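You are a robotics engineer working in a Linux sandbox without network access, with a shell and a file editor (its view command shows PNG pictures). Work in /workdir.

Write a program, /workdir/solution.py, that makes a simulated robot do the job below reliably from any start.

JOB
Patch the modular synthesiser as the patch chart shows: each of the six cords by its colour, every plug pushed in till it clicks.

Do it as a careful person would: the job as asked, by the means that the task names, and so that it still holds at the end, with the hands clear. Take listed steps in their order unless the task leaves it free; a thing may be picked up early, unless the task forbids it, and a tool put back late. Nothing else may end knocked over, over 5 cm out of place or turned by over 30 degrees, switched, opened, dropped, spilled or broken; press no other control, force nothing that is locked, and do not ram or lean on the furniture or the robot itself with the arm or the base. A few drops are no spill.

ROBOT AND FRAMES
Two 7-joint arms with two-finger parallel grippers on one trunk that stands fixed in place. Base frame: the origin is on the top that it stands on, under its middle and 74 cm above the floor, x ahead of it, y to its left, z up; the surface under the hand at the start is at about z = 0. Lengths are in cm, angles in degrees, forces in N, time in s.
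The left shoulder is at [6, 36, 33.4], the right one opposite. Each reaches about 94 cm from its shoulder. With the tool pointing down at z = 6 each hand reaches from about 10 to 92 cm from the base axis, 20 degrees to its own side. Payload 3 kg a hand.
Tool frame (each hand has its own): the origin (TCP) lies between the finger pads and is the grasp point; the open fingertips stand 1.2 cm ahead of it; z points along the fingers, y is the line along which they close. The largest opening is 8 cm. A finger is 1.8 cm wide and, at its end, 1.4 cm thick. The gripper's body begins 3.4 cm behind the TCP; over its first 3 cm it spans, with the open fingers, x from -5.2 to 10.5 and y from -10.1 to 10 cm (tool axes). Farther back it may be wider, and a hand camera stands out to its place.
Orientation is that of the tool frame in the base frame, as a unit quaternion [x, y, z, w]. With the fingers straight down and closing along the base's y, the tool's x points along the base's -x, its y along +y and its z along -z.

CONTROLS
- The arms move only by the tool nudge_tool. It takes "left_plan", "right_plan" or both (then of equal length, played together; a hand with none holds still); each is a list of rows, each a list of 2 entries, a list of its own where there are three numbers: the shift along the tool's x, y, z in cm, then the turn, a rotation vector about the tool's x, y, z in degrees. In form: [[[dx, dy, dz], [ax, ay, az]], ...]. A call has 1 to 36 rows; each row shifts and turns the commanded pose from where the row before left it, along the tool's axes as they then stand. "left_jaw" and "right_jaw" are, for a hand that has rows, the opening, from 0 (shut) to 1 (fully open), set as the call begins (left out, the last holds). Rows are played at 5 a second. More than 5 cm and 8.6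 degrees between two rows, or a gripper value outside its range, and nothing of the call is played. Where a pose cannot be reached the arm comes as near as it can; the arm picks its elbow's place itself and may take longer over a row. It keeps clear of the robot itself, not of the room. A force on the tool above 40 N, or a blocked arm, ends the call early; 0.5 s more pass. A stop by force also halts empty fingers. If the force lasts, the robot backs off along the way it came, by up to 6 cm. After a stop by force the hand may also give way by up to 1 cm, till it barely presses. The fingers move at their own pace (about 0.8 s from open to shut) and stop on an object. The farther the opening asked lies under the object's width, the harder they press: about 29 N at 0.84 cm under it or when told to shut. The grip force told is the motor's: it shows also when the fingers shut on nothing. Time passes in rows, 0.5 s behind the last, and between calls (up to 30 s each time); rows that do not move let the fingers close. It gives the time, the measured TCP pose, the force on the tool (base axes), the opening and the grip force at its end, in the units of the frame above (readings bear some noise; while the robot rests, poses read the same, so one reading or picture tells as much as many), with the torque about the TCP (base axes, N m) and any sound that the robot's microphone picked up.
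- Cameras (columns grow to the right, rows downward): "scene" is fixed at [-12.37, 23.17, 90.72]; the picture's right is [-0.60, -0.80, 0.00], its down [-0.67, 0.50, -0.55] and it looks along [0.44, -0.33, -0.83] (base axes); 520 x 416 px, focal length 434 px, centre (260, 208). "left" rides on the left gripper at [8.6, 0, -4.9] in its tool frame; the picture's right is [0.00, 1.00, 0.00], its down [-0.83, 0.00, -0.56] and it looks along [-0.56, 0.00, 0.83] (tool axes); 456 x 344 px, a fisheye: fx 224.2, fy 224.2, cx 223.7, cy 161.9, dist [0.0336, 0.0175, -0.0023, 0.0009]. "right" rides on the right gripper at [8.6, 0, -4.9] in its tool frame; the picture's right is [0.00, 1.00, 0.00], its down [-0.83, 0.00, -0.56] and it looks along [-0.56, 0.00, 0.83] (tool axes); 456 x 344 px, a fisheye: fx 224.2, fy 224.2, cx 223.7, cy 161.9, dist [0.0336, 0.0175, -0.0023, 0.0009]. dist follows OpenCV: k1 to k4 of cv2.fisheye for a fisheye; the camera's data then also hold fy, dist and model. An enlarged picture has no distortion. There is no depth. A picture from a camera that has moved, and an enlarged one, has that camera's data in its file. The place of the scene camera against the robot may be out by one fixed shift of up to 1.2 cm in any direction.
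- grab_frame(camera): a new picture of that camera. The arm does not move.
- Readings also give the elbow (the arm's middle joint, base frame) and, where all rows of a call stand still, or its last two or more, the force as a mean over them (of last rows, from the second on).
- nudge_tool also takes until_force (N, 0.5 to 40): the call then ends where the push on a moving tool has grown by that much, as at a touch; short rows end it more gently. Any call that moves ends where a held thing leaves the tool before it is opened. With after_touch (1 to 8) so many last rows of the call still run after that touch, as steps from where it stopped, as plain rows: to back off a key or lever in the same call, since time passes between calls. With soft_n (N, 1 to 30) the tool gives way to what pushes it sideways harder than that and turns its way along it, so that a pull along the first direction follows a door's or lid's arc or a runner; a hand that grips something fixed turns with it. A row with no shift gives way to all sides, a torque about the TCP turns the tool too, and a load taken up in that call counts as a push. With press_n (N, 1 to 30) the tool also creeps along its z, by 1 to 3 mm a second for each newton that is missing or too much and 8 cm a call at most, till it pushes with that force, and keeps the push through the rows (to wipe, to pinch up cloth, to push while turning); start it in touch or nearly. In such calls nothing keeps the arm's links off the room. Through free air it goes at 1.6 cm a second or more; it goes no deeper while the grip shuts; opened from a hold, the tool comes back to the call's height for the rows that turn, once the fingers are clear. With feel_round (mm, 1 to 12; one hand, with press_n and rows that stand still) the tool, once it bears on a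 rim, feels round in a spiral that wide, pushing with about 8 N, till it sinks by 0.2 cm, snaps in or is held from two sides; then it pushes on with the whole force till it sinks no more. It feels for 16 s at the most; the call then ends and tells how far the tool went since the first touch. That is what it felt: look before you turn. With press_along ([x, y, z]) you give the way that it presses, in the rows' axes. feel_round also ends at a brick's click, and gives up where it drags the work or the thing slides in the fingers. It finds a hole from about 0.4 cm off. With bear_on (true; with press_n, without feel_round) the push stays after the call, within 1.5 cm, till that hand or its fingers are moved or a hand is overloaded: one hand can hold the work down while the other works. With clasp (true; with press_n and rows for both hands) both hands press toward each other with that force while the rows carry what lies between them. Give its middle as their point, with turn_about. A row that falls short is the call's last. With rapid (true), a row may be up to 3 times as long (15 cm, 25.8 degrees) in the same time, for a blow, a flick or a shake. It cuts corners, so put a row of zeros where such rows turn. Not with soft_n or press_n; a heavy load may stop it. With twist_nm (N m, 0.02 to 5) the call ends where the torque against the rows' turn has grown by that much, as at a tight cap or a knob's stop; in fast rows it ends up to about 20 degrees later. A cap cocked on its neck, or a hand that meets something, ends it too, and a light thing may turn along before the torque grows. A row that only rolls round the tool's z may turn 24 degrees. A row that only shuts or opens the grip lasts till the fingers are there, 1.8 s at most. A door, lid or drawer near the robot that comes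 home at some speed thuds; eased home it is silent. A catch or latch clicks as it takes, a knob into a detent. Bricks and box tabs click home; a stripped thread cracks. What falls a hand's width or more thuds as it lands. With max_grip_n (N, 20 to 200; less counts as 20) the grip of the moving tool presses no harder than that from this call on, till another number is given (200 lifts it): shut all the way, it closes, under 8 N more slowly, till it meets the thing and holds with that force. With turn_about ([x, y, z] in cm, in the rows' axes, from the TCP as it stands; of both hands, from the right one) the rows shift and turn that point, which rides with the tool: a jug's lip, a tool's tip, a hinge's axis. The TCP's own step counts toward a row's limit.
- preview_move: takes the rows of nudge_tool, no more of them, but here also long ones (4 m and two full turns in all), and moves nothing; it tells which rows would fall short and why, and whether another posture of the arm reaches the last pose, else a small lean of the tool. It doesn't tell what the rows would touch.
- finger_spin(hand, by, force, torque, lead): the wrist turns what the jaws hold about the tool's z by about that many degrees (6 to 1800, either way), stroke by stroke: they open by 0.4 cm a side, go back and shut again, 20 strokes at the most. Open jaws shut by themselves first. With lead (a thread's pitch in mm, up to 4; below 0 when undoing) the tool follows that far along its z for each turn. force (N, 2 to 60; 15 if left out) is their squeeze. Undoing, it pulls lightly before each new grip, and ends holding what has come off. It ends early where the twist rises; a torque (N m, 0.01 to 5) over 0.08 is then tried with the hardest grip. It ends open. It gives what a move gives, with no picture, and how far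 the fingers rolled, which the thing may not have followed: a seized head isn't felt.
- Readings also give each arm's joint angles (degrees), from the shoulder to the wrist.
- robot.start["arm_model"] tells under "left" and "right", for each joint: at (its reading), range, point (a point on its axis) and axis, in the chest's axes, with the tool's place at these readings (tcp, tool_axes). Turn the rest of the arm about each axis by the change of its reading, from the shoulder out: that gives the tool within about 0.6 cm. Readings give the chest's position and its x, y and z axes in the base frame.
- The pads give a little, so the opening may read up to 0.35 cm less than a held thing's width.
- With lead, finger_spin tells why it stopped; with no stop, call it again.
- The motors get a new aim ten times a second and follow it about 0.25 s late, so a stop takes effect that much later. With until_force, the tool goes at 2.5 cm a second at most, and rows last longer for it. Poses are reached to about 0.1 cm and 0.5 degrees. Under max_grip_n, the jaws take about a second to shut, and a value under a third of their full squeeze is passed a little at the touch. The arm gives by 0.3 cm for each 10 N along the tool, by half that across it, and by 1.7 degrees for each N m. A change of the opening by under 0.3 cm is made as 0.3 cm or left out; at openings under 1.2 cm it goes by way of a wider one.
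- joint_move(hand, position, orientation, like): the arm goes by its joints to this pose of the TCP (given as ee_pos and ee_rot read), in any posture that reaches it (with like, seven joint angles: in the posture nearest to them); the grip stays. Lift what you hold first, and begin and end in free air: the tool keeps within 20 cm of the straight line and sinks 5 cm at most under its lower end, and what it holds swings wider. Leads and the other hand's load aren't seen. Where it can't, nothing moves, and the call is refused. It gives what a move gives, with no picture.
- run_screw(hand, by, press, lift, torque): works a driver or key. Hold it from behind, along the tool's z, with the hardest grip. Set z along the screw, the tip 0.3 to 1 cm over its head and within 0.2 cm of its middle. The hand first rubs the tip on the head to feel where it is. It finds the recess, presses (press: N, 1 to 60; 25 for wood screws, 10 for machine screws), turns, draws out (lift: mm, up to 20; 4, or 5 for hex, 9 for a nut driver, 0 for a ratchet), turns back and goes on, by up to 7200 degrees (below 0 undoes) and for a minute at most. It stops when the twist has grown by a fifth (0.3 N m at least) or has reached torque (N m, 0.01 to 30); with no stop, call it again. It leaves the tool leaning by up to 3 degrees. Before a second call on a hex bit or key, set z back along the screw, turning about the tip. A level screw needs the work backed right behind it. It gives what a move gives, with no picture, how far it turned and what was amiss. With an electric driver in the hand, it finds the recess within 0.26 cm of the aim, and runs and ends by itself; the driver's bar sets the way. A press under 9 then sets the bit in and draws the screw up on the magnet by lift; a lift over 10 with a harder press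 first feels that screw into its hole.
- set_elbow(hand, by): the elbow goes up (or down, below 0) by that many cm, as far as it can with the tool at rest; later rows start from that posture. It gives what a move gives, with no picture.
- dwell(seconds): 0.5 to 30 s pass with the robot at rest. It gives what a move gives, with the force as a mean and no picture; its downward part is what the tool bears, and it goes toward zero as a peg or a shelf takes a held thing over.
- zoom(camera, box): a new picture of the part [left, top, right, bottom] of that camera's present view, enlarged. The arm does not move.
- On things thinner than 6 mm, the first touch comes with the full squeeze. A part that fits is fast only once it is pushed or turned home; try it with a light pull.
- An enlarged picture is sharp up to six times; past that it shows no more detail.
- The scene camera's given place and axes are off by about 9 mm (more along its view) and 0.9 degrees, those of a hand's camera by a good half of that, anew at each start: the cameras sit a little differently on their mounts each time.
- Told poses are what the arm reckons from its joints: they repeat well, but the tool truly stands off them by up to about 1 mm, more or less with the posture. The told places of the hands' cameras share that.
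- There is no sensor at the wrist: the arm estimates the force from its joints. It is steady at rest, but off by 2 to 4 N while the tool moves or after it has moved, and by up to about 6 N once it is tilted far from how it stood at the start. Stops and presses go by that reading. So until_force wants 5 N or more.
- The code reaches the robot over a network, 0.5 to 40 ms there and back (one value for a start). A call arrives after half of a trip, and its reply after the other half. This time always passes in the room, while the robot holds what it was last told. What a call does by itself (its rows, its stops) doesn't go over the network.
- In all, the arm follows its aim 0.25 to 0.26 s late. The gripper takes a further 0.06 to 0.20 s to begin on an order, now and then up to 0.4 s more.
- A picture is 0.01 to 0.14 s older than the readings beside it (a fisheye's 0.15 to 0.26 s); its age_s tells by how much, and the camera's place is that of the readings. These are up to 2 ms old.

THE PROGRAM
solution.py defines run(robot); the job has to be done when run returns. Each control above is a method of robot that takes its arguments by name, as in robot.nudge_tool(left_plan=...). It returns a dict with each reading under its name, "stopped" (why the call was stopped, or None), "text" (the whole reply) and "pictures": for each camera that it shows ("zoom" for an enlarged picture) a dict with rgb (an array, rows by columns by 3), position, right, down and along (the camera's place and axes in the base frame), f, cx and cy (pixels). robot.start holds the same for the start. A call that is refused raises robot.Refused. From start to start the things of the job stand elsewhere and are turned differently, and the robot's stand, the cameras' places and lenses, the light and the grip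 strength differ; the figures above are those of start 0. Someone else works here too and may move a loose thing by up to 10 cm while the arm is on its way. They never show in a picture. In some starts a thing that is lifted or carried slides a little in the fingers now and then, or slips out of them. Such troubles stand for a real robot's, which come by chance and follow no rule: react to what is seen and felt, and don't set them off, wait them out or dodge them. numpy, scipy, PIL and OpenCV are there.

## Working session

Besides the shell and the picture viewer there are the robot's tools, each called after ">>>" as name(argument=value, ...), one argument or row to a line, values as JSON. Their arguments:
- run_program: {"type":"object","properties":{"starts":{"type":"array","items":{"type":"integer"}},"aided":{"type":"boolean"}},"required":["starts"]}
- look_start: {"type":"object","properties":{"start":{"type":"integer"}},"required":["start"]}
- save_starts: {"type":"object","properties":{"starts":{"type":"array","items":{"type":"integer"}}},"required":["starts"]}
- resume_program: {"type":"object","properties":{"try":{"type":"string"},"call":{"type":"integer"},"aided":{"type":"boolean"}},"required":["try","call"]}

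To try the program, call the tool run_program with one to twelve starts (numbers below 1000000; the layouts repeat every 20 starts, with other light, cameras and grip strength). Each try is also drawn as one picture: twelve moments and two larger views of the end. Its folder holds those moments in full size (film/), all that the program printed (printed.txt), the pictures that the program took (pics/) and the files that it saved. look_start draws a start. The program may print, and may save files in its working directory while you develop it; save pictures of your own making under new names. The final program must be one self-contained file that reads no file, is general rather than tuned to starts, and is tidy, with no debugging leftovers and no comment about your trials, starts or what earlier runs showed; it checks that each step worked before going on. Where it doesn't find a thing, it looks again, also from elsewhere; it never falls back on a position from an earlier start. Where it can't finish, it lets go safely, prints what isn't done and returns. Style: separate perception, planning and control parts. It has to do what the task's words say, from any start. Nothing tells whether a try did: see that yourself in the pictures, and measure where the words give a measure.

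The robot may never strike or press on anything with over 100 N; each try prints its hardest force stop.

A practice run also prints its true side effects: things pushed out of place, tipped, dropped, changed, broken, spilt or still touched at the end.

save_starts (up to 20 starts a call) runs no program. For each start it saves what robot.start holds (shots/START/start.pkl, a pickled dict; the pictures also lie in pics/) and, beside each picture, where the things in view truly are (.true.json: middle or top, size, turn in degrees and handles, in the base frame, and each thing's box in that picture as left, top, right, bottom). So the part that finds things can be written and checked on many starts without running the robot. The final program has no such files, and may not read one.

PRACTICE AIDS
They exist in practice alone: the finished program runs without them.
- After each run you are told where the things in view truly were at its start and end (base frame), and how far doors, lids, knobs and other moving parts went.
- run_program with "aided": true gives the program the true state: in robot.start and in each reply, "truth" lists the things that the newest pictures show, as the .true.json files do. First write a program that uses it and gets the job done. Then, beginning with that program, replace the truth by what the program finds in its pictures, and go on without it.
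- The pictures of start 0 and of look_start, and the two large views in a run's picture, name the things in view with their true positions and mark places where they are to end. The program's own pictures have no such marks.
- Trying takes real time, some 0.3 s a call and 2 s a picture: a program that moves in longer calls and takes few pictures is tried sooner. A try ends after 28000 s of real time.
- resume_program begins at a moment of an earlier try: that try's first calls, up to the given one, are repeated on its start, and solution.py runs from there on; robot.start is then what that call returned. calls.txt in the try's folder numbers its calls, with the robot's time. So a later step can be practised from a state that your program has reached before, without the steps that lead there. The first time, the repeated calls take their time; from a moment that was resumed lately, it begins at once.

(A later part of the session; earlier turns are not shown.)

```bash
cd /workdir; sed -n 420,800p dev/src/50_task.py
```

```text
            rig.move(taker, take, step=0.7, until_force=14, opening=TAKE_OPENING)
            if rig.grip(taker, 0) <= GRIPPED["barrel"][1]:
                break
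        self.check_hold(taker)
        grip = squared_up(inverse(rig.pose(taker)) @ tool @ grip)
        self.let_go(giver, 3)
        self.held = (taker, Grasp(None, SLANTING))
        rig.move(giver, plan.offer.poses[-1], step=1.5)
        rig.note = dict(colour=colour, holder=taker, grip=grip)  #DBG
        views = []
        for pose in (take @ turn("z", -ROLL), take @ turn("z", ROLL)):
            rig.move(taker, pose)
            views.append(in_tool(rig.look(giver, carry(pose @ grip, (0, 0, -1)), 3, tag='held'), rig.pose(taker)))
        views.append(in_tool(rig.look(taker, carry(pose @ grip, (0, 0, -1)), 3, tag='held'), rig.pose(taker)))
        self.check_hold(taker)
        grip = self.measure(colour, taker, views, grip, (0, 1))
        log('  held', origin(grip), rotation_vector(grip))  #DBG
        rig.move(taker, take)
        self.park(giver)
        return grip

    # ---------------------------------------------------------------------------- at the jack

    def aim(self, hand, jack, facing):
        """For a hand that hovers over a jack: the pose of a plug at home in it, with its x axis facing the given way."""
        panel = self.panels[hand]
        view = self.rig.look(hand, carry(panel, JACKS[jack]) + 1.5 * UP, 5.5, tag='aim')
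        return frame(carry(refine_panel(view, panel, jack, self.seated), JACKS[jack]), -UP, facing)

    def insert(self, colour, hand, jack, grip, facing):
        """Puts the held plug into the jack and pushes it home; where it doesn't click, clears the way and tries again."""
        rig = self.rig
        seat = frame(carry(self.panels[hand], JACKS[jack]), -UP, facing) @ inverse(grip)
        rig.move(hand, shift(z=6) @ seat, step=2.5)
        rig.move(hand, shift(z=AIM_HEIGHT) @ seat, step=1.2, until_force=15)
        self.check_hold(hand)
        rig.note = dict(colour=colour, holder=hand, grip=grip, jack=jack, seated=dict(self.seated))  #DBG
        plug = self.aim(hand, jack, facing)
        for reach in SWEEPS:
            if reach:
                self.sweep(hand, plug @ TAKE, reach)
            home = self.push_home(hand, plug, grip) and (reach == SWEEPS[-1] or not self.stands_proud(hand, plug))
            log('  RESULT', colour, jack, hand, home, rig.state['time_s'])  #DBG
            if home:
                self.seat(jack, colour)
                self.rise(hand)
                return self.park(hand)
            self.draw_out(hand, shift(z=2 * CORD_RADIUS) @ plug @ TAKE)
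            self.check_hold(hand)
            grip = inverse(TAKE)
        raise Mishap("the plug does not click")

    def seat(self, jack, colour):
        self.seated[jack] = colour
        self.world.put(f"plug {jack}", at(self.planner.mouth(jack) + 1.9 * UP), (0, 0, 1.6), BARREL_RADIUS)

    def unseat(self, jack):
        del self.seated[jack]
        self.world.drop(f"plug {jack}")

    def push_home(self, hand, plug, grip):
        """Brings the held plug into its jack, pushes and lets go; tells whether it clicked."""
        rig, seat, clicks = self.rig, plug @ inverse(grip), self.rig.clicks
        self.find_hole(hand, seat)
        if rig.clicks == clicks:
            self.push(hand, seat, (14, 19, 24))
        if rig.clicks == clicks:
            self.depth(hand, seat)
        self.let_go(hand, LOOSE_OPENING)
        if rig.clicks == clicks:
            self.push_by_shoulder(hand, plug)
        if rig.clicks > clicks:
            self.press_on(hand)
        return rig.clicks > clicks

    def press_on(self, hand):
        """Takes a fresh hold of a plug that has clicked, and presses it the last bit of its way."""
        rig = self.rig
        rig.grip(hand, 0)
        if self.grips(hand, "barrel") or self.grips(hand, "sleeve"):
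            rig.press(hand, 18)
            rig.press(hand, 4)
        rig.grip(hand, LOOSE_OPENING)

    def stands_proud(self, hand, plug):
        """Whether the fingertips catch a plug's barrel at a height which it would not reach if it were at home."""
        rig, height = self.rig, PANEL_HEIGHT + BARREL_LENGTH + FINGERTIP
        rig.move(hand, lifted(plug, height + 0.2), step=1.0, until_force=15)
        caught = rig.grip(hand, 0) > GRIPPED["barrel"][0] and rig.pose(hand)[2, 3] > height + 0.12
        log('  GAUGE', hand, caught, round(rig.pose(hand)[2, 3] - height, 2), rig.width(hand))  #DBG
        rig.grip(hand, LOOSE_OPENING)
        return caught

    def depth(self, hand, seat):
        """How far the pin is in its jack, as long as the plug stands upright in it."""
        offset = origin(self.rig.pose(hand)) - origin(seat)
        log('  peck', offset[2].round(2), offset[:2], self.rig.force(hand))  #DBG
        if length(offset[:2]) > 0.55 and offset[2] < PIN_LENGTH - 0.3:
            raise Mishap("the plug keels over")
        return PIN_LENGTH - offset[2]

    def find_hole(self, hand, seat):
        """Lowers the pin gently into the jack; where it meets the rim, feels round for the hole."""
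        rig = self.rig
        for x, feel in ((0, 3), (0.3, 5), (-0.3, 5)):
            rig.go(hand, shift(z=PIN_LENGTH + 0.6) @ seat @ shift(x), step=0.5)
            rig.go(hand, shift(z=PIN_LENGTH - 0.8) @ seat @ shift(x), step=0.15, until_force=9)
            if self.depth(hand, seat) > 0.35:
                return
            rig.press(hand, 11, feel)
            if self.depth(hand, seat) > 0.5:
                return
            self.check_hold(hand)
        raise Mishap("the pin does not find the hole")

    def push(self, hand, seat, forces):
        """Pushes harder and harder, at last feeling round, till the plug clicks or the fingers slide on past it."""
        rig, clicks = self.rig, self.rig.clicks
        for force, feel in [(force, None) for force in forces] + [(forces[-1], 2)]:
            rig.press(hand, force, feel)
            if rig.clicks > clicks or rig.pose(hand)[2, 3] < seat[2, 3] - 0.25:
                break
        log('  push', rig.clicks > clicks, rig.force(hand), origin(rig.pose(hand)) - origin(seat))  #DBG
        rig.press(hand, 4)

    def push_by_shoulder(self, hand, plug):
        """Pushes a plug by its sleeve, where the fingertips can't slide past the barrel; False if no plug stands there."""
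        rig, seat = self.rig, plug @ shift(z=-BARREL_LENGTH - FINGERTIP)
        rig.move(hand, shift(z=0.8) @ seat, step=1.0, until_force=15)
        width = rig.grip(hand, 0)
        if self.grips(hand, "sleeve"):
            self.push(hand, seat, (14, 20, 25, 29))
        rig.grip(hand, LOOSE_OPENING)
        return width > GRIPPED["sleeve"][0]

    def take_standing(self, hand, tool):
        """Closes the fingers where the barrel of a plug should stand in its jack; tells whether they find one."""
        self.rig.move(hand, tool, step=0.7, until_force=15)
        return self.rig.grip(hand, 0) > GRIPPED["barrel"][0]

    def draw_out(self, hand, tool):
        """Pulls a plug out of its jack, if the fingers find one."""
        rig, pops = self.rig, self.rig.pops
        if self.take_standing(hand, tool):
            self.check_hold(hand)
            if rig.go(hand, shift(z=AIM_HEIGHT) @ tool, step=0.15, until_force=32):
                raise Mishap("the plug does not come out")
            self.pulled += rig.pops - pops
            self.check_hold(hand)
            self.held = (hand, Grasp(None, SLANTING))

    def sweep(self, hand, seat, reach):
        """Strokes outward from a jack with the held plug's pin, to push away a cord that lies under the barrel."""
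        low = shift(z=PIN_LENGTH + 0.1) @ seat
        for angle in np.arange(0, 360, 60):
            self.rig.go(hand, low, at(carry(turn("z", angle), (reach, 0, 0))) @ low, step=0.4, until_force=8)
        self.rig.go(hand, shift(z=0.5) @ low, step=0.4)

    def reach_plug(self, jack, cord_way):
        """Brings an open hand over a plug that should be in its jack; returns the hand and the plug's pose."""
        chain = min((self.planner.insertion(hand, jack, cord_way, self.seated, astride=True) for hand in HANDS),
                    key=lambda chain: chain.cost)
        if np.isinf(chain.cost):
            raise Mishap(f"no hand can reach {jack}")
        self.park(OTHER[chain.hand])
        self.enter(chain)
        self.rig.move(chain.hand, shift(z=4.5) @ chain.poses[-1], opening=PICK_OPENING)
        return chain.hand, self.aim(chain.hand, jack, chain.poses[-1][:3, 0])

    def unplug(self, colour):
        """Pulls out the one plug of a cord whose other end is out of reach, and lays it down."""
        jack = next(jack for jack in self.patch[colour] if jack in self.seated)
        log('UNPLUG', colour, jack)  #DBG
        self.failures[colour].append(self.hints[colour])
        self.forget(colour, self.hints[colour])
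        hand, plug = self.reach_plug(jack, unit((self.hints[colour] - self.planner.mouth(jack)) * [1, 1, 0]))
        self.draw_out(hand, plug @ TAKE)
        self.unseat(jack)
        self.recover(colour)

    # ---------------------------------------------------------------------------- when a step fails

    def report(self, what, mishap):
        log('MISHAP', what, mishap, self.rig.state['time_s'])  #DBG
        if isinstance(mishap, ValueError): import traceback; log('BUG', traceback.format_exc()); print('BUG', mishap)  #DBG
        if 1: return  #DBG
        print(f"{what}: {mishap}.")

    def back_off(self, hand):
        """Opens a hand that carries nothing, and draws it back from whatever it is close to."""
        rig = self.rig
        rig.grip(hand, max(rig.width(hand), PICK_OPENING))
        place = origin(rig.pose(hand))
        if self.world.distance(place) < 6 or length(place - origin(rig.pose(OTHER[hand]))) < 9:
            rig.go(hand, rig.pose(hand) @ shift(z=-7), step=1.5, until_force=15)
        if place[2] < OVER_PLUGS + 1 and rig.pose(hand)[2, 2] < -0.5:
            self.rise(hand)

    def put_down(self, colour):
        """Lifts what a hand holds clear and lays it out on the table."""
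        rig, (hand, grasp), scene = self.rig, self.held, self.scene(colour)
        if not self.grips(hand, grasp.part):
            grasp = Grasp(None, shift(x=2) @ GIVE)
        self.park(OTHER[hand])
        self.rise(hand, OVER_PLUGS)
        if scene.anchor is None:
            hoisting = self.planner.hoisting(hand, rig.pose(hand), rig.joints(hand))
            log('   hoist', round(hoisting.cost, 1), origin(hoisting.poses[-1]))  #DBG
            self.lift(hand, hoisting.poses[-1] if np.isfinite(hoisting.cost) else lifted(rig.pose(hand), OUT_OF_LOOPS))
        else:
            self.lift(hand, slackened(rig.pose(hand), scene.anchor))
            self.rise(hand, OVER_PLUGS + 4)
        stagings = (self.planner.staging(hand, grasp, rig.joints(hand), scene, EASY, kept) for kept in (120, 700))
        staging = next((staging for staging in stagings if np.isfinite(staging.cost)), None)
        if staging is None:
            raise Mishap("there is no place to lay the cord")
        self.lay(colour, staging, scene.anchor)

    def abandon(self, colour):
        """Lets go of a cord where the hand is, as low as it gets."""
        rig, hand = self.rig, self.held[0]
        if rig.width(hand) > EMPTY:
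            rig.go(hand, lifted(rig.pose(hand), 3), step=1.0, until_force=TUG)
        self.forget(colour, origin(rig.pose(hand)))
        self.let_go(hand, self.motion.widest(rig.pose(hand)))

    def recover(self, colour):
        """Leaves both hands empty and clear, with the cord on the table if a hand still has it."""
        for attempt in range(4):
            try:
                if self.held and (attempt > 1 or self.rig.width(self.held[0]) <= EMPTY):
                    self.abandon(colour)
                for hand in HANDS:
                    if not self.held or self.held[0] != hand:
                        self.back_off(hand)
                return self.held and self.put_down(colour)
            except self.troubles as mishap:
                self.report("Getting clear", mishap)

    # ---------------------------------------------------------------------------- the job

    def carry_out(self, colour, plan, scene, idle):
        """Takes a plug from the table through both hands into its jack."""
        rig, giver, taker = self.rig, plan.offer.hand, plan.take.hand
        grip = self.pick(colour, plan.grasp, plan.pick)
        self.enter(plan.offer, leash(origin(rig.pose(giver)), scene.anchor))
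        if scene.anchor is None:
            self.land(colour, plan, scene, idle)
        grip = self.hand_over(colour, plan, grip)
        self.enter(plan.insertion, leash_to_jack(origin(rig.pose(taker)), scene.anchor, plan.landing))
        if scene.anchor is not None:
            rig.move(taker, plan.insertion.poses[1], step=1.0, until_force=TUG)
        self.insert(colour, taker, plan.jack, grip, plan.insertion.poses[-1][:3, 0])

    def advance(self, colour, idle):
        """One step with a cord: plugs in one end, or else gets it to lie where that can be done.

        The more steps have been idle, the more awkward a step may be before an easier way round is sought.
        """
        rig = self.rig  #DBG
        self.locate(colour)
        scene = self.scene(colour)
        for limit in (EASY + 1.5 * idle, UTMOST, UTMOST) if scene.anchor is None or idle < 7 else ():
            plan = self.planner.transfer(scene, min(limit, UTMOST))
            if plan is not None:
                log('PLAN', colour, round(plan.cost, 1), plan.pick.hand, plan.jack, rig.state['time_s'], '' if plan.landing is None else (origin(plan.landing), heading(plan.landing[:3, 2]).round()))  #DBG
                return self.carry_out(colour, plan, scene, idle)
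            plan = self.planner.restaging(scene, min(limit + 2, UTMOST)) if scene.anchor is None or idle < 5 else None
            if plan is not None:
                log('RESTAGE', colour, rig.state['time_s'])  #DBG
                self.pick(colour, *plan[:2])
                return self.lay(colour, plan[2], scene.anchor)
        if scene.anchor is None:
            raise Impasse("no hand can take it")
        self.unplug(colour)

    def connect(self, colour, steps):
        """Works on a cord till both its plugs are in, for so many steps at most."""
        idle = impasses = 0
        for _ in range(steps):
            left = self.open_jacks(colour)
            if not left or impasses == 3:
                return
            try:
                self.advance(colour, idle)
            except self.troubles as mishap:
                impasses += isinstance(mishap, Impasse)
                self.report(f"The {colour} cord", mishap)
                self.recover(colour)
            idle = idle + 1 if self.open_jacks(colour) == left else 0

    def doubtful(self):
        """The jacks whose plugs may have been tugged at, or are not plainly to be seen in them."""
        panel, covers, holes = self.planner.panel, dict.fromkeys(self.seated, 0.0), set()
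        for y, side in ((10, 0.3), (10, -0.4), (-10, 0.4), (-10, -0.3)):
            target = carry(panel, (-3, y, 1.5))
            try:
                hand = self.watch(target, 30, panel[:3, :3] @ (-0.7, side, 1), 20)
            except Mishap as mishap:
                self.report("Looking at the patch", mishap)
                continue
            self.rig.note = dict(seated=dict(self.seated), panel=self.panels[hand])  #DBG
            view = self.rig.look(hand, target, 12, tag='check')
            for jack, colour in self.seated.items():
                cover, hole = inspect_jack(view, self.panels[hand], jack, colour)
                covers[jack] = max(covers[jack], cover)
                holes |= {jack} if hole else set()
        log('CHECK', {j: round(float(c), 2) for j, c in covers.items()}, holes)  #DBG
        return [jack for jack, cover in covers.items() if cover < 0.35 or jack in holes | self.tugged]

    def feel_for(self, jack):
        """Presses a plug home if it is in its jack, and notes it if not."""
        clicks = self.rig.clicks
        self.tugged.discard(jack)
        hand, plug = self.reach_plug(jack, self.planner.panel[:3, 0])
        if self.push_by_shoulder(hand, plug) or self.take_standing(hand, plug @ TAKE):
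            self.press_on(hand)
            self.pulled += self.rig.clicks > clicks
        else:
            self.rig.grip(hand, LOOSE_OPENING)
            self.forget(self.seated[jack], self.planner.mouth(jack))
            self.unseat(jack)
            self.pulled += 1
        self.rise(hand)

    def inspect(self):
        """Looks over the patch and feels for each doubtful plug; for all of them, if more were heard coming out."""
        try:
            for jack in self.doubtful():
                self.feel_for(jack)
            for jack in list(self.seated)[::-1]:
                if self.rig.pops > self.pulled:
                    self.feel_for(jack)
            self.pulled = self.rig.pops
        except self.troubles as mishap:
            self.report("Checking the patch", mishap)
            self.recover(None)

    def withdraw(self):
        for hand in HANDS:
            try:
                self.park(hand)
            except self.troubles as mishap:
                self.report("Parking", mishap)

    def order(self):
        """The cords from the back row to the front, so that no loop falls over an open jack."""
        def key(colour):
            places = np.array([JACKS[jack] for jack in self.patch[colour]])
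            return -places[:, 0].sum(), np.ptp(places[:, 1])
        return sorted(self.patch, key=key)

    def undone(self):
        return [colour for colour in CORD_COLOURS if self.open_jacks(colour)]


GRIPPED = {"barrel": (0.92, 1.24), "sleeve": (0.48, 0.92), "cord": (-1, 0.7)}
EMPTY, PAD_MIDDLE, TUG, LEAST_SHARE = 0.03, 1.85, 11.0, 0.45
SWEEPS = (0, 1.0, 1.6)
SEARCH_ZONES = ((-16, 30), (6, 32), (-16, -30), (6, -32), (-20, 0), (-5, 48), (-5, -48), (14, 0))


def run(robot):
    job = Job(robot)
    t0 = time.time()  #DBG
    for _ in range(3):
        try:
            job.survey()
            break
        except job.troubles as mishap:
            job.report("Surveying the table", mishap)
    for steps in (9, 12, 12) if job.patch else ():
        for colour in job.order():
            job.connect(colour, steps)
            log('real', time.time() - t0)  #DBG
        job.inspect()
        if not job.undone():
            break
    job.withdraw()
    print("Not patched: " + ", ".join(job.undone()) if job.undone() else "All six cords are patched.")
```

```bash
cd /workdir; cat dev/src/20_see.py
```

```text
# ======================================================================================
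# Perception
# ======================================================================================


def told_pose(picture):
    return frame(np.asarray(picture["position"], float), picture["along"], np.asarray(picture["right"], float))


class View:
    """A picture with its camera model."""

    def __init__(self, picture, pose=None, cast=0.0):
        self.picture, self.rgb, self.cast = picture, np.asarray(picture["rgb"]), cast
        self.pose = told_pose(picture) if pose is None else pose
        self.eye = origin(self.pose)
        self.focal = np.array([picture["f"], picture.get("fy", picture["f"])])
        self.centre = np.array([picture["cx"], picture["cy"]]) - 0.5
        self.distortion = picture["dist"] if picture.get("model") == "fisheye" else None

    def placed(self, pose):
        """The same picture with the camera taken to stand elsewhere."""
        return View(self.picture, pose, self.cast)

    def project(self, points):
        local = (points - self.eye) @ self.pose[:3, :3]
        if self.distortion is None:
            return self.centre + self.focal * local[..., :2] / np.maximum(local[..., 2:], 1e-3)
        angle = np.arctan2(length(local[..., :2]), local[..., 2])[..., None]
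        bent = angle * np.polyval(np.r_[self.distortion[::-1], 1], angle ** 2)
        return self.centre + self.focal * bent * unit(local[..., :2])

    def sample(self, image, points):
        """An image's values where points show in it; NaN outside."""
        return sample_pixels(image, self.project(points))


def sample_pixels(image, pixels):
    flat = np.clip(pixels.reshape(-1, 2), -10, 5000).astype(np.float32)
    padded = np.pad(flat, ((0, 1024 - len(flat) % 1024), (0, 0))).reshape(-1, 1024, 2)
    values = cv2.remap(np.asarray(image, np.float32), padded, None, cv2.INTER_LINEAR, borderValue=(np.nan,) * 4)
    return values.reshape((-1,) + image.shape[2:])[:len(flat)].reshape(pixels.shape[:-1] + image.shape[2:])


def plane(pose, xs, ys):
    """A raster of points in the xy plane of a pose."""
    x, y = np.meshgrid(xs, ys, indexing="ij")
    return carry(pose, np.stack([x, y, np.zeros_like(x)], -1))


def chroma(rgb):
    """Two colour coordinates that don't change with brightness; a colour cast only shifts them."""
    red, green, blue = np.moveaxis(np.log(np.asarray(rgb, np.float32) + 12), -1, 0)
    return np.stack([(red - green) / 2 ** 0.5, (red + green - 2 * blue) / 6 ** 0.5], -1)


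def likeness(views, points, colours):
    """For each row of points, the best correlation of a view's colours there with the given ones."""
    wanted = chroma(colours) - chroma(colours).mean(0)
    scores = []
    for view, image in views:
        seen = view.sample(image, points)
        known = np.isfinite(seen)
        seen = np.nan_to_num(seen)
        seen = (seen - seen.sum(-2, keepdims=True) / np.maximum(known.sum(-2, keepdims=True), 1)) * known
        spread = np.sqrt(((seen ** 2).sum((-1, -2)) + 0.01 * len(wanted)) * (wanted ** 2).sum())
        scores.append((seen * wanted).sum((-1, -2)) / spread)
    return np.max(scores, 0)


def find_pattern(views, points, colours, stand, xs, ys):
    """Where a flat colour pattern stands on the table, and how well it fits; `stand` lifts and tilts it."""
    images = [(view, chroma(cv2.GaussianBlur(view.rgb, (0, 0), 0.8))) for view in views]
    places = np.stack(grid(xs, ys, np.arange(-32, 33, 4.0)), 1)
    for size in (1.0, 0.4, 0.15, 0):
        poses = shift(places[:, 0], places[:, 1]) @ turn("z", places[:, 2]) @ stand
        scores = np.concatenate([likeness(images, carry(part, points), colours)
                                 for part in np.array_split(poses, len(poses) // 4000 + 1)])
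        places = places[scores.argmax()] + size * np.stack(grid(*[np.linspace(-1.5, 1.5, 7)] * 3), 1) * [1, 1, 2]
    return poses[scores.argmax()], scores.max()


def find_panel(views):
    """The panel's rough pose from the colours of its modules."""
    module, side, x = grid(np.arange(6), (-2.6, 2.6), (-6.9, -3.0, 3.0, 6.9))
    points = np.stack([x, MODULE_MIDDLES[module] + side, 0 * x], 1)
    colours = np.array(MODULE_COLOURS)[module]
    rim_x, rim_module = grid((-11.5, 11.5), np.arange(1, 5))
    rim = np.stack([rim_x, MODULE_MIDDLES[rim_module], np.full(len(rim_x), -PANEL_HEIGHT)], 1)
    pose, score = find_pattern(views, np.r_[points, rim], np.r_[colours, [(200, 170, 120)] * len(rim)],
                               shift(z=PANEL_HEIGHT), np.arange(15, 55, 1.5), np.arange(-45, 45, 1.5))
    log('panel', origin(pose), heading(pose[:3, 0]), score)  #DBG
    return pose if score > 0.75 else None


def chart_patches():
    """Points on the chart's module headers, its legend and the bare paper, with their colours."""
    points, colours = [], []
    for middle, colour in zip(MODULE_MIDDLES[1:5], MODULE_COLOURS[1:5]):
        points += [(CHART_HEADER + up, middle + side, 0) for side in (-2.9, 0, 2.9) for up in (-0.6, 0.6)]
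        colours += [colour] * 6
    for row, colour in enumerate(CORD_COLOURS.values()):
        points += [(LEGEND_TOP - row * LEGEND_STEP + up, LEGEND_SIDE + side, 0) for side in (-2.8, 2.8) for up in (-0.4, 0.4)]
        colours += [colour] * 4
    bare = [(x, y, 0) for x in (2, 7, 12, 28) for y in (-18, -9, 0, 10)]
    return np.array(points + bare, float), np.array(colours + [(220, 220, 220)] * len(bare))


def find_chart(views):
    """The chart's rough pose."""
    pose, score = find_pattern(views, *chart_patches(), turn("y", -CHART_SLOPE),
                               np.arange(36, 72, 1.0), np.arange(-50, 50, 1.5))
    log('chart', origin(pose), heading(pose[:3, 0]), score)  #DBG
    return pose if score > 0.6 else None


def disc(radius, cell):
    """A smoothing kernel in the shape of a disc."""
    span = np.arange(-int(radius / cell) - 1, int(radius / cell) + 2) * cell
    kernel = np.clip((radius - np.hypot(*np.meshgrid(span, span))) / cell + 0.5, 0, 1)
    return (kernel / kernel.sum()).astype(np.float32)


def peak(image):
    """The place of an image's highest value, finer than a pixel; None if it lies on the border."""
    row, column = np.unravel_index(np.argmax(image), image.shape)
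    if not (0 < row < image.shape[0] - 1 and 0 < column < image.shape[1] - 1):
        return None
    lines = np.array([image[row - 1:row + 2, column], image[row, column - 1:column + 2]])
    return np.array([row, column]) + (lines[:, 0] - lines[:, 2]) / (2 * lines @ [1, -2, 1] - 1e-9)


def hole_map(view, points, cell):
    """How much each point of a raster looks like the dark mouth of a jack."""
    light = np.log(view.sample(view.rgb.max(2), points) + 15)
    unseen = ndimage.maximum_filter(np.isnan(light), int(0.9 / cell))
    light = np.nan_to_num(light, nan=4.0)
    mouth = cv2.filter2D(light, -1, disc(0.9 * HOLE_RADIUS, cell))
    reach = 1.7 * HOLE_RADIUS / cell
    blurred = cv2.GaussianBlur(light, (0, 0), 0.08 / cell)
    ring = [ndimage.shift(blurred, reach * np.array([np.cos(a), np.sin(a)]), order=0, mode="nearest")
            for a in np.arange(12) * np.pi / 6]
    return np.where(unseen, 0, np.min(ring, 0) - mouth), np.where(unseen, -9, -mouth)


def align_jacks(view, panel):
    """Where on the panel's plane the jacks seem to lie in a view whose camera is only roughly known."""
    cell, xs, ys = 0.08, np.arange(-12, 6, 0.08), np.arange(-26, 26, 0.08)
    holes = ndimage.maximum_filter(hole_map(view, plane(panel, xs, ys), cell)[0].clip(0, 0.5), 7)
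    holes = cv2.GaussianBlur(holes, (0, 0), 1.5)
    x, y, yaw, scale = grid(np.arange(-3, 3.1, 0.25), np.arange(-3, 3.1, 0.25), np.arange(-4, 4.1, 1), (0.96, 0.98, 1, 1.02, 1.04))
    points = carry(shift(x, y) @ turn("z", yaw), JACK_POINTS) * scale[:, None, None]
    scores = np.nan_to_num(sample_pixels(holes, (points[..., 1::-1] - [ys[0], xs[0]]) / cell)).sum(1)
    return points[scores.argmax()]


def find_holes(view, panel, guesses, reach):
    """The pixel of the jack mouth near each guess (panel frame), or NaN where none shows."""
    cell = 0.025
    span = np.arange(-reach - 0.6, reach + 0.6, cell)
    inner = np.abs(span) <= reach
    pixels = np.full((len(guesses), 2), np.nan)
    for k, guess in enumerate(guesses):
        holes, darkness = hole_map(view, plane(panel @ at(guess), span, span), cell)
        holes, darkness = holes[inner][:, inner], darkness[inner][:, inner]
        if holes.max() > 0.2:
            place = peak(np.where(ndimage.maximum_filter(holes, 7) == holes.max(), darkness, -9))
            if place is not None:
                pixels[k] = view.project(carry(panel @ at(guess), np.r_[span[inner][0] + place * cell, 0]))
    return pixels


def hole_misses(view, panel, pixels):
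    """How far, in cm across the line of sight, the jacks stand from the pixels where they were found."""
    points = carry(panel, JACK_POINTS)
    misses = (view.project(points) - pixels) / view.focal * length(points - view.eye)[:, None]
    return misses[np.isfinite(misses[:, 0])]


def refine_panel(view, panel, jack, taken):
    """The panel's pose, shifted to fit the open jacks round the given one."""
    wanted = np.array([name not in taken and length(JACKS[name] - JACKS[jack]) < 8 for name in JACKS])
    pixels = np.full((len(JACKS), 2), np.nan)
    pixels[wanted] = find_holes(view, panel, JACK_POINTS[wanted], 0.35)

    def misses(numbers):
        return np.r_[hole_misses(view, panel @ at(numbers), pixels).ravel() / 0.015, numbers / 0.3]

    numbers = optimize.least_squares(misses, np.zeros(3), loss="soft_l1", x_scale=0.1).x
    names = [name for name, pixel in zip(JACKS, pixels) if np.isfinite(pixel[0])]  #DBG
    log('   holes', numbers.round(3).tolist(), dict(zip(names, (10 * length(hole_misses(view, panel @ at(numbers), pixels))).round(2).tolist())))  #DBG
    return panel @ at(numbers)


def calibrate(views, panel):
    """From views of the jacks by one hand: the camera's correction and the panel's pose; None if they disagree."""
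    guesses, reach, numbers = [align_jacks(view, panel) for view in views], 0.5, np.zeros(9)

    def unpack(numbers):
        correction = tweak(numbers)
        return [view.placed(view.pose @ correction) for view in views], panel @ shift(*numbers[6:8]) @ turn("z", numbers[8])

    def misses(numbers, found):
        placed, pose = unpack(numbers)
        return np.concatenate([hole_misses(view, pose, pixels).ravel() for view, pixels in zip(placed, found)])

    for scale in (0.1, 0.02):
        placed, pose = unpack(numbers)
        found = [find_holes(view, pose, guess, reach) for view, guess in zip(placed, guesses)]
        numbers = optimize.least_squares(lambda n: np.r_[misses(n, found), n[:6] * 0.01], numbers,
                                         loss="cauchy", f_scale=scale, x_scale=0.1).x
        guesses, reach = [JACK_POINTS] * len(views), 0.25
    rest = length(misses(numbers, found).reshape(-1, 2))
    log('calibrate', numbers.round(3).tolist(), len(rest), np.percentile(rest, [50, 90]) * 10, origin(unpack(numbers)[1]))  #DBG
    return (tweak(numbers), unpack(numbers)[1]) if (rest < 0.08).sum() >= 5 * len(views) else None


def refine_chart(view, chart):
    """The chart's pose that best lays its colour patches on a close view."""
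    points, colours = chart_patches()
    for blur in (5, 2):
        image = [(view, chroma(cv2.GaussianBlur(view.rgb, (0, 0), blur)))]

        def misfit(numbers):
            slid = numbers * [1, 1, 1, 2, 2, 2]
            return 1e-3 * numbers[3:5] @ numbers[3:5] - likeness(image, carry(chart @ tweak(slid), points), colours)

        start = np.r_[np.zeros((1, 6)), np.eye(6) * blur / 4]
        fit = optimize.minimize(misfit, np.zeros(6), method="Nelder-Mead", options=dict(initial_simplex=start, xatol=0.02))
        chart = chart @ tweak(fit.x * [1, 1, 1, 2, 2, 2])
    return chart, -fit.fun


def read_chart(view, chart):
    """The two jacks that the chart's diagram marks in each colour; None if it can't be read."""
    cell = 0.08
    span = np.arange(-0.96, 1, cell)
    legend = [np.nanmedian(chroma(view.sample(view.rgb, plane(
        chart @ shift(LEGEND_TOP - row * LEGEND_STEP, LEGEND_SIDE), (-0.3, 0, 0.3), (-2.9, -2.7, 2.7, 2.9)))), (0, 1))
        for row in range(len(CORD_COLOURS))]
    paper = np.nanmedian(chroma(view.sample(view.rgb, plane(chart, (14, 19, 23), np.arange(-19, 19)))), (0, 1))
    legend = np.array(legend) - paper
    patch = {colour: [] for colour in CORD_COLOURS}
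    for name, (row, side, _) in JACKS.items():
        ink = chroma(view.sample(view.rgb, plane(chart @ shift(CHART_ROWS[row], side), span, span))) - paper
        shares = ink @ legend.T / (legend ** 2).sum(1)
        kinds = np.where(shares.max(2) > 0.4, (unit(ink) @ unit(legend).T).argmax(2), -1)
        cover = [cv2.filter2D((kinds == k).astype(np.float32), -1, disc(0.4, cell))[5:-5, 5:-5].max() for k in range(len(legend))]
        if max(cover) > 0.75:
            patch[list(CORD_COLOURS)[np.argmax(cover)]].append(name)
        log('  dot', name, np.array(cover)) if 0.5 < max(cover) < 0.9 else 0  #DBG
    return patch if all(len(names) == 2 for names in patch.values()) else None


def colour_cast(view, points):
    """How the camera tints things, judged by the wood at the given points of the table."""
    seen = chroma(view.sample(view.rgb, points)).reshape(-1, 2) - chroma(WOOD)
    seen = seen[length(seen) < 0.3]
    return np.median(seen, 0) if len(seen) > 50 else np.zeros(2)


def stretch_distance(points, ends):
    """How far points lie from the line between two ends."""
    first, last = np.array(ends, np.float32)
    share = np.clip((points - first) @ (last - first) / length(last - first) ** 2, 0, 1)
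    return length(points - first - share[..., None] * (last - first))


def tint(view, colour):
    """For each pixel, how surely it has a cord's colour, from 0 to 1."""
    rgb = cv2.GaussianBlur(view.rgb, (0, 0), 0.8)
    seen = chroma(rgb) - view.cast
    others = [paint for name, paint in CORD_PAINTS.items() if name != colour] + [BACKGROUND]
    rival = np.min([stretch_distance(seen, paint) for paint in others], 0)
    return np.clip(0.5 + 6 * (rival - stretch_distance(seen, CORD_PAINTS[colour])), 0, 1) * (rgb.max(2) > 22)


def plug_template():
    """Points round a lying plug (plug frame) and how much each should have the plug's colour."""
    parts = [(np.linspace(-2.6, -0.2, 7), (-0.42, 0, 0.42), 1.0), ((-3.1, -3.5, -3.9, -4.4), (0,), 0.3),
             (np.linspace(-2.6, -0.2, 5), (-0.95, 0.95), -0.5), ((0.35, 0.7, 1.1), (-0.4, 0, 0.4), -0.6),
             ((-3.3, -3.8), (-0.62, 0.62), -0.2)]
    points, weights = [], []
    for zs, ys, weight in parts:
        z, y = grid(zs, ys)
        points.append(np.stack([0 * z, y, z], 1))
        weights.append(np.full(len(z), weight / len(z)))
    return np.concatenate(points), np.concatenate(weights)


def find_plugs(view, image, points):
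    """Poses of up to two plugs lying at raster points, best first; `image` is the view's tint for their colour."""
    ring = 0.35 * np.array([(0, 0, 0), (1, 0, 0), (-1, 0, 0), (0, 1, 0), (0, -1, 0)])
    points = points[view.sample(image, points[:, None] + ring).mean(1) > 0.65]
    points = points[::len(points) // 1500 + 1]
    if not len(points):
        return at(points)
    template, weights = plug_template()
    lying = turn("z", np.arange(0, 360, 7.5)) @ LYING @ shift(z=BARREL_LENGTH / 2)
    scores = np.nan_to_num(view.sample(image, points[:, None, None] + carry(lying, template))) @ weights
    plugs = []
    while scores.max() > 0.8 and len(plugs) < 2:
        place, way = np.unravel_index(scores.argmax(), scores.shape)
        plugs.append(at(points[place]) @ lying[way])
        log('   plug', origin(plugs[-1]), heading(plugs[-1][:3, 2]).round(), scores.max().round(2))  #DBG
        local = carry(inverse(plugs[-1]), points)
        scores[(abs(local[:, 1]) < 1.0) & (abs(local[:, 2] + 2) < 3.2)] = 0
    return np.reshape(plugs, (-1, 4, 4))


def find_cord(view, image, points):
    """Poses along a thin cord lying at raster points, each with its z axis along the cord."""
    points = points[view.sample(image, points) > 0.55]
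    if len(points) < 30:
        return np.zeros((0, 4, 4))
    tree, poses = cKDTree(points), []
    for point in points[np.unique(np.floor(points[:, :2] / 1.5), axis=0, return_index=True)[1]]:
        near = points[tree.query_ball_point(point, 1.6)]
        spreads, axes = np.linalg.eigh(np.cov(near[:, :2].T)) if len(near) > 8 else (np.zeros(2), None)
        if spreads[1] > 0.55 and spreads[0] < 0.06:
            poses.append(frame(near.mean(0), np.r_[axes[:, 1], 0], UP))
    return np.reshape(poses, (-1, 4, 4))


def find_marks(view, image, points, width):
    """The raster points that lie amid a patch of the colour of at least that width."""
    points = points[view.sample(image, points) > 0.55]
    ring = carry(turn("z", np.arange(0, 360, 45)), (width / 2, 0, 0))
    return at(points[(view.sample(image, points[:, None] + ring) > 0.5).all(1)])


# Poses of what shows of a cord: its plugs, straight pieces, all points on it, and the points on its barrels and pins.
Seen = namedtuple("Seen", "plugs pieces marks blobs")
UNSEEN = Seen(*np.zeros((4, 0, 4, 4)))


def look_for_cord(view, colour, points):
    """What a view shows of a cord at raster points that lie as high as a plug's axis."""
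    image, low = tint(view, colour), points - (BARREL_RADIUS - CORD_RADIUS) * UP
    plugs = find_plugs(view, image, points)
    pins = (plugs[:, None] @ shift(z=np.array([0.3, 0.7, 1.1]))).reshape(-1, 4, 4)
    return Seen(plugs, find_cord(view, image, low), find_marks(view, image, low, 0.12),
                np.concatenate([find_marks(view, image, points, 0.6), pins]))


def cord_under_fingers(view, tool, opening):
    """Whether a cord shows where the open fingers are to come down."""
    x, y, side = grid(np.linspace(-0.9, 0.9, 7), opening / 2 + np.linspace(-0.25, 1.25, 8), (-1, 1))
    points = carry(tool, np.stack([x, side * y, 0 * x + 1.1], 1))
    return any((view.sample(tint(view, colour), points) > 0.6).mean() > 0.04 for colour in CORD_COLOURS)


def hangs_on_finger(view, tool, opening, colour):
    """Whether a cord hangs over the back of a pad of the camera's own hand."""
    side, x, out = grid((-1, 1), np.linspace(-0.2, 1.3, 6), np.linspace(0.2, 1.0, 6))
    points = carry(tool, np.stack([x, side * (opening / 2 + out), 0 * x - 0.65], 1))
    shares = np.nan_to_num(view.sample(tint(view, colour), points)).reshape(2, -1).mean(1)
    log('  hooked?', shares, opening)  #DBG
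    return shares.max() > 0.15


def inspect_jack(view, panel, jack, colour):
    """How much of the place over a jack has a plug's colour, and whether the jack's hole and bare nut show."""
    barrel = np.stack(grid((-0.3, 0.3), (-0.3, 0.3), np.linspace(0.4, 3, 7)), 1)
    nut = carry(turn("z", np.arange(0, 360, 30)), (0.42, 0, 0))
    cover, nut_cover = (np.nan_to_num(view.sample(tint(view, colour), carry(panel, JACKS[jack] + points))).mean()
                        for points in (barrel, nut))
    inspect_jack.last = nut_cover  #DBG
    return cover, nut_cover < 0.4 and np.isfinite(find_holes(view, panel, JACKS[jack][None], 0.25)).all()


def plug_outline(plug, eye):
    """Points on the outline of a plug's barrel and sleeve as seen from an eye, and the outward direction at each."""
    x, y, z = carry(inverse(plug), eye)
    facing, half = np.arctan2(y, x), np.arccos(min(BARREL_RADIUS / np.hypot(x, y), 1))
    hidden = max(z + BARREL_LENGTH, 0) / np.hypot(x, y) * BARREL_RADIUS
    depths = np.r_[np.linspace(0.1, BARREL_LENGTH - 0.12, 16), BARREL_LENGTH + np.linspace(0.15, SLEEVE_LENGTH - 0.1, 6)]
    depths = depths[(depths < BARREL_LENGTH) | (depths > BARREL_LENGTH + max(hidden, 0.5 * abs(z) / np.hypot(x, y)))]
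    angle, depth = grid(facing + half * np.array([-1, 1]), depths)
    along = np.tile(UP, (len(angle), 1))
    for end, face_shows in ((0.0, z > 0), (BARREL_LENGTH, z < -BARREL_LENGTH)):
        arc = np.linspace(-1.25, 1.25, 14) if end == 0 else np.r_[np.linspace(-1.3, -0.7, 6), np.linspace(0.7, 1.3, 6)]
        rim = facing + np.pi * face_shows + arc
        angle, depth = np.r_[angle, rim], np.r_[depth, np.full(len(rim), end)]
        along = np.r_[along, np.stack([-np.sin(rim), np.cos(rim), 0 * rim], 1)]
    radius = np.where(depth > BARREL_LENGTH, np.interp(depth - BARREL_LENGTH, (0, SLEEVE_LENGTH), SLEEVE_RADII), BARREL_RADIUS)
    points = np.stack([radius * np.cos(angle), radius * np.sin(angle), -depth], 1)
    outward = unit(np.cross(along, points - (x, y, z)))
    return points, outward * np.sign((outward * (points + UP * BARREL_LENGTH / 2)).sum(1))[:, None]


def behind_fingers(points, eye, opening):
    """Whether the fingers touch or hide points, all in the tool frame."""
    ray = points[:, None] + unit(eye - points)[:, None] * np.linspace(0, 4, 21)[:, None]
    return ((abs(ray[..., 0]) < 1.05) & (ray[..., 2] < 1.3) & (abs(ray[..., 1]) > opening / 2 - 0.06)).any(1)


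def visible_outline(view, plug, opening):
    points, outward = plug_outline(plug, view.eye)
    keep = slice(None) if opening is None else ~behind_fingers(carry(plug, points), view.eye, opening)
    return points[keep], outward[keep]


def search_plug(views, colour, near):
    """The best pose for a plug near one that lies flat, though it may lean on its pin: a list of one, or none."""
    images = [cv2.GaussianBlur(tint(view, colour), (0, 0), 2.5) for view in views]
    offsets = np.stack(grid(np.arange(-2.4, 2.5, 0.3), np.arange(-2.4, 2.5, 0.3), (0, 0.4)), 1)
    best, found = 0.6, []
    for way, pitch in zip(*grid(np.arange(-48, 49, 12), np.arange(0, 61, 12))):
        height = max(BARREL_RADIUS, PIN_RADIUS + PIN_LENGTH * np.sin(np.radians(pitch)))
        plug = at(origin(near) * [0, 0, -1] + height * UP) @ near @ turn("x", way) @ turn("y", -pitch)
        scores = -0.02 * length(offsets) - pitch / 1500
        for view, image in zip(views, images):
            points, outward = plug_outline(plug, view.eye)
            inside, outside = (view.sample(image, carry(plug, points + step * outward) + offsets[:, None]) for step in (-0.25, 0.3))
            scores = scores + np.nan_to_num(inside - outside).mean(1) / len(views)
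        if scores.max() > best:
            best, found = scores.max(), [at(offsets[scores.argmax()]) @ plug]
    search_plug.last = best  #DBG
    return found


def match_outline(views, images, plug, spread, opening):
    """The change of a plug's pose, by random search, that best puts its colour inside its outline and not outside."""
    rng, numbers = np.random.default_rng(0), np.zeros(5)
    for reach, band in ((1.3, 0.28), (0.6, 0.2), (0.3, 0.12)):
        tries = numbers + reach * spread * rng.normal(size=(1200, 5))
        poses = plug @ at(tries[:, :3]) @ spin(np.c_[tries[:, 3:], np.zeros(len(tries))])
        scores = -0.4 * ((tries / spread) ** 2).sum(1)
        for view, image in zip(views, images):
            points, outward = visible_outline(view, plug @ tweak(np.r_[numbers, 0]), opening)
            soft = cv2.GaussianBlur(image, (0, 0), 0.4 * band * view.focal[0] / length(origin(plug) - view.eye))
            inside, outside = (view.sample(soft, carry(poses, points + side * band * outward)) for side in (-0.8, 1))
            scores += np.nan_to_num(inside - outside).sum(1)
        numbers = tries[np.argsort(-scores)[:12]].mean(0)
    return numbers


def trace_outline(view, image, plug, reach, opening):
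    """Outline points (plug frame), the pixels of the edges found near them, those edges' normals and weights."""
    points, outward = visible_outline(view, plug, opening)
    pixels = view.project(carry(plug, points))
    normals = unit(view.project(carry(plug, points + 0.01 * outward)) - pixels)
    scale = view.focal[0] / length(origin(plug) - view.eye)
    band = max(6, int(0.3 * scale))
    steps = np.arange(-int(2 * reach * scale) - band - 4, int(2 * reach * scale) + band + 5) / 2
    lines = pixels[:, None] + normals[:, None] * steps[:, None]
    rgb = np.sqrt(sample_pixels(cv2.GaussianBlur(view.rgb.astype(np.float32), (0, 0), 1.0), lines))
    slope = np.nan_to_num(length(np.gradient(rgb, axis=1))) * 2
    share = ndimage.uniform_filter1d(np.nan_to_num(sample_pixels(image, lines)), band, axis=1)
    inside, outside = np.roll(share, band // 2 + 2, 1), np.roll(share, -band // 2 - 2, 1)
    crest = slope >= ndimage.maximum_filter1d(slope, 5, axis=1)
    merit = crest * np.sqrt(slope) * (0.15 + inside) * (1.15 - outside) * (1 - 0.4 * (steps / steps[-1]) ** 2)
    best = merit[:, band:-band].argmax(1) + band
    rows = np.arange(len(points))
    around = best[:, None] + np.arange(-3, 4)
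    mass = np.maximum(slope[rows[:, None], around] - 0.6 * slope[rows, best][:, None], 0) + 1e-9
    found = pixels + normals * ((mass * steps[around]).sum(1) / mass.sum(1))[:, None]
    return points, found, normals / scale, np.clip(merit[rows, best] / 0.4, 0, 1) ** 2


def fit_plug(views, colour, plug, spread, opening=None, foreign=()):
    """The plug's pose that best explains its outline, and the share of the outline that agrees.

    `spread` tells how far each of the five numbers of the pose may be off. With an `opening` all is in the frame of
    the tool that holds the plug. The views numbered in `foreign` share an unknown small shift of their camera.
    """
    images = [tint(view, colour).astype(np.float32) for view in views]
    numbers = np.r_[match_outline(views, images, plug, np.array(spread), opening), 0, 0, 0]
    log('   rough', numbers[:5])  #DBG
    spread = np.r_[spread, 0.1, 0.1, 0.1]

    def unpack(numbers):
        placed = [view.placed(view.pose @ at(numbers[5:])) if k in foreign else view for k, view in enumerate(views)]
        return placed, plug @ tweak(np.r_[numbers[:5], 0])

    def misses(numbers, traces):
        placed, pose = unpack(numbers)
        return np.concatenate([((view.project(carry(pose, points)) - found) * normals).sum(1)
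                               for view, (points, found, normals, _) in zip(placed, traces)])

    for reach in np.geomspace(0.22, 0.08, 4):
        placed, pose = unpack(numbers)
        traces = [trace_outline(view, image, pose, reach, opening) for view, image in zip(placed, images)]
        weights = np.concatenate([trace[3] for trace in traces])
        for _ in range(4):
            now = misses(numbers, traces)
            slopes = np.stack([misses(numbers + 1e-3 * step, traces) - now for step in np.eye(8)], 1) / 1e-3
            trust = weights / (1 + (now / (0.45 * reach)) ** 2) ** 2 / (0.4 * reach) ** 2
            normal = slopes.T @ (slopes * trust[:, None]) + np.diag(spread ** -2.0)
            numbers = numbers - np.linalg.solve(normal, slopes.T @ (trust * now) + numbers / spread ** 2)
    good = (abs(misses(numbers, traces)) < 0.055) & (weights > 0.3)
    fit_plug.last = (unpack(numbers), traces, good)  #DBG
    log('   fit', numbers, 'good', good.mean().round(2), len(good), 'sd', np.sqrt(np.diag(np.linalg.inv(normal)))[:5])  #DBG
    return unpack(numbers)[1], good.mean() if len(good) else 0.0


def fit_lying_plug(views, colour, near):
    """The same for a plug on the table, which may lean on its pin where it doesn't seem to lie flat."""
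    spread = (0.25, 0.35, 0.4, 6, 8)
    flat, share = fit_plug(views, colour, near, spread)
    others = [fit_plug(views, colour, plug, spread) for plug in search_plug(views, colour, near)] if share < 0.6 else []
    return next((fit for fit in others if fit[1] > share + 0.05), (flat, share))
```

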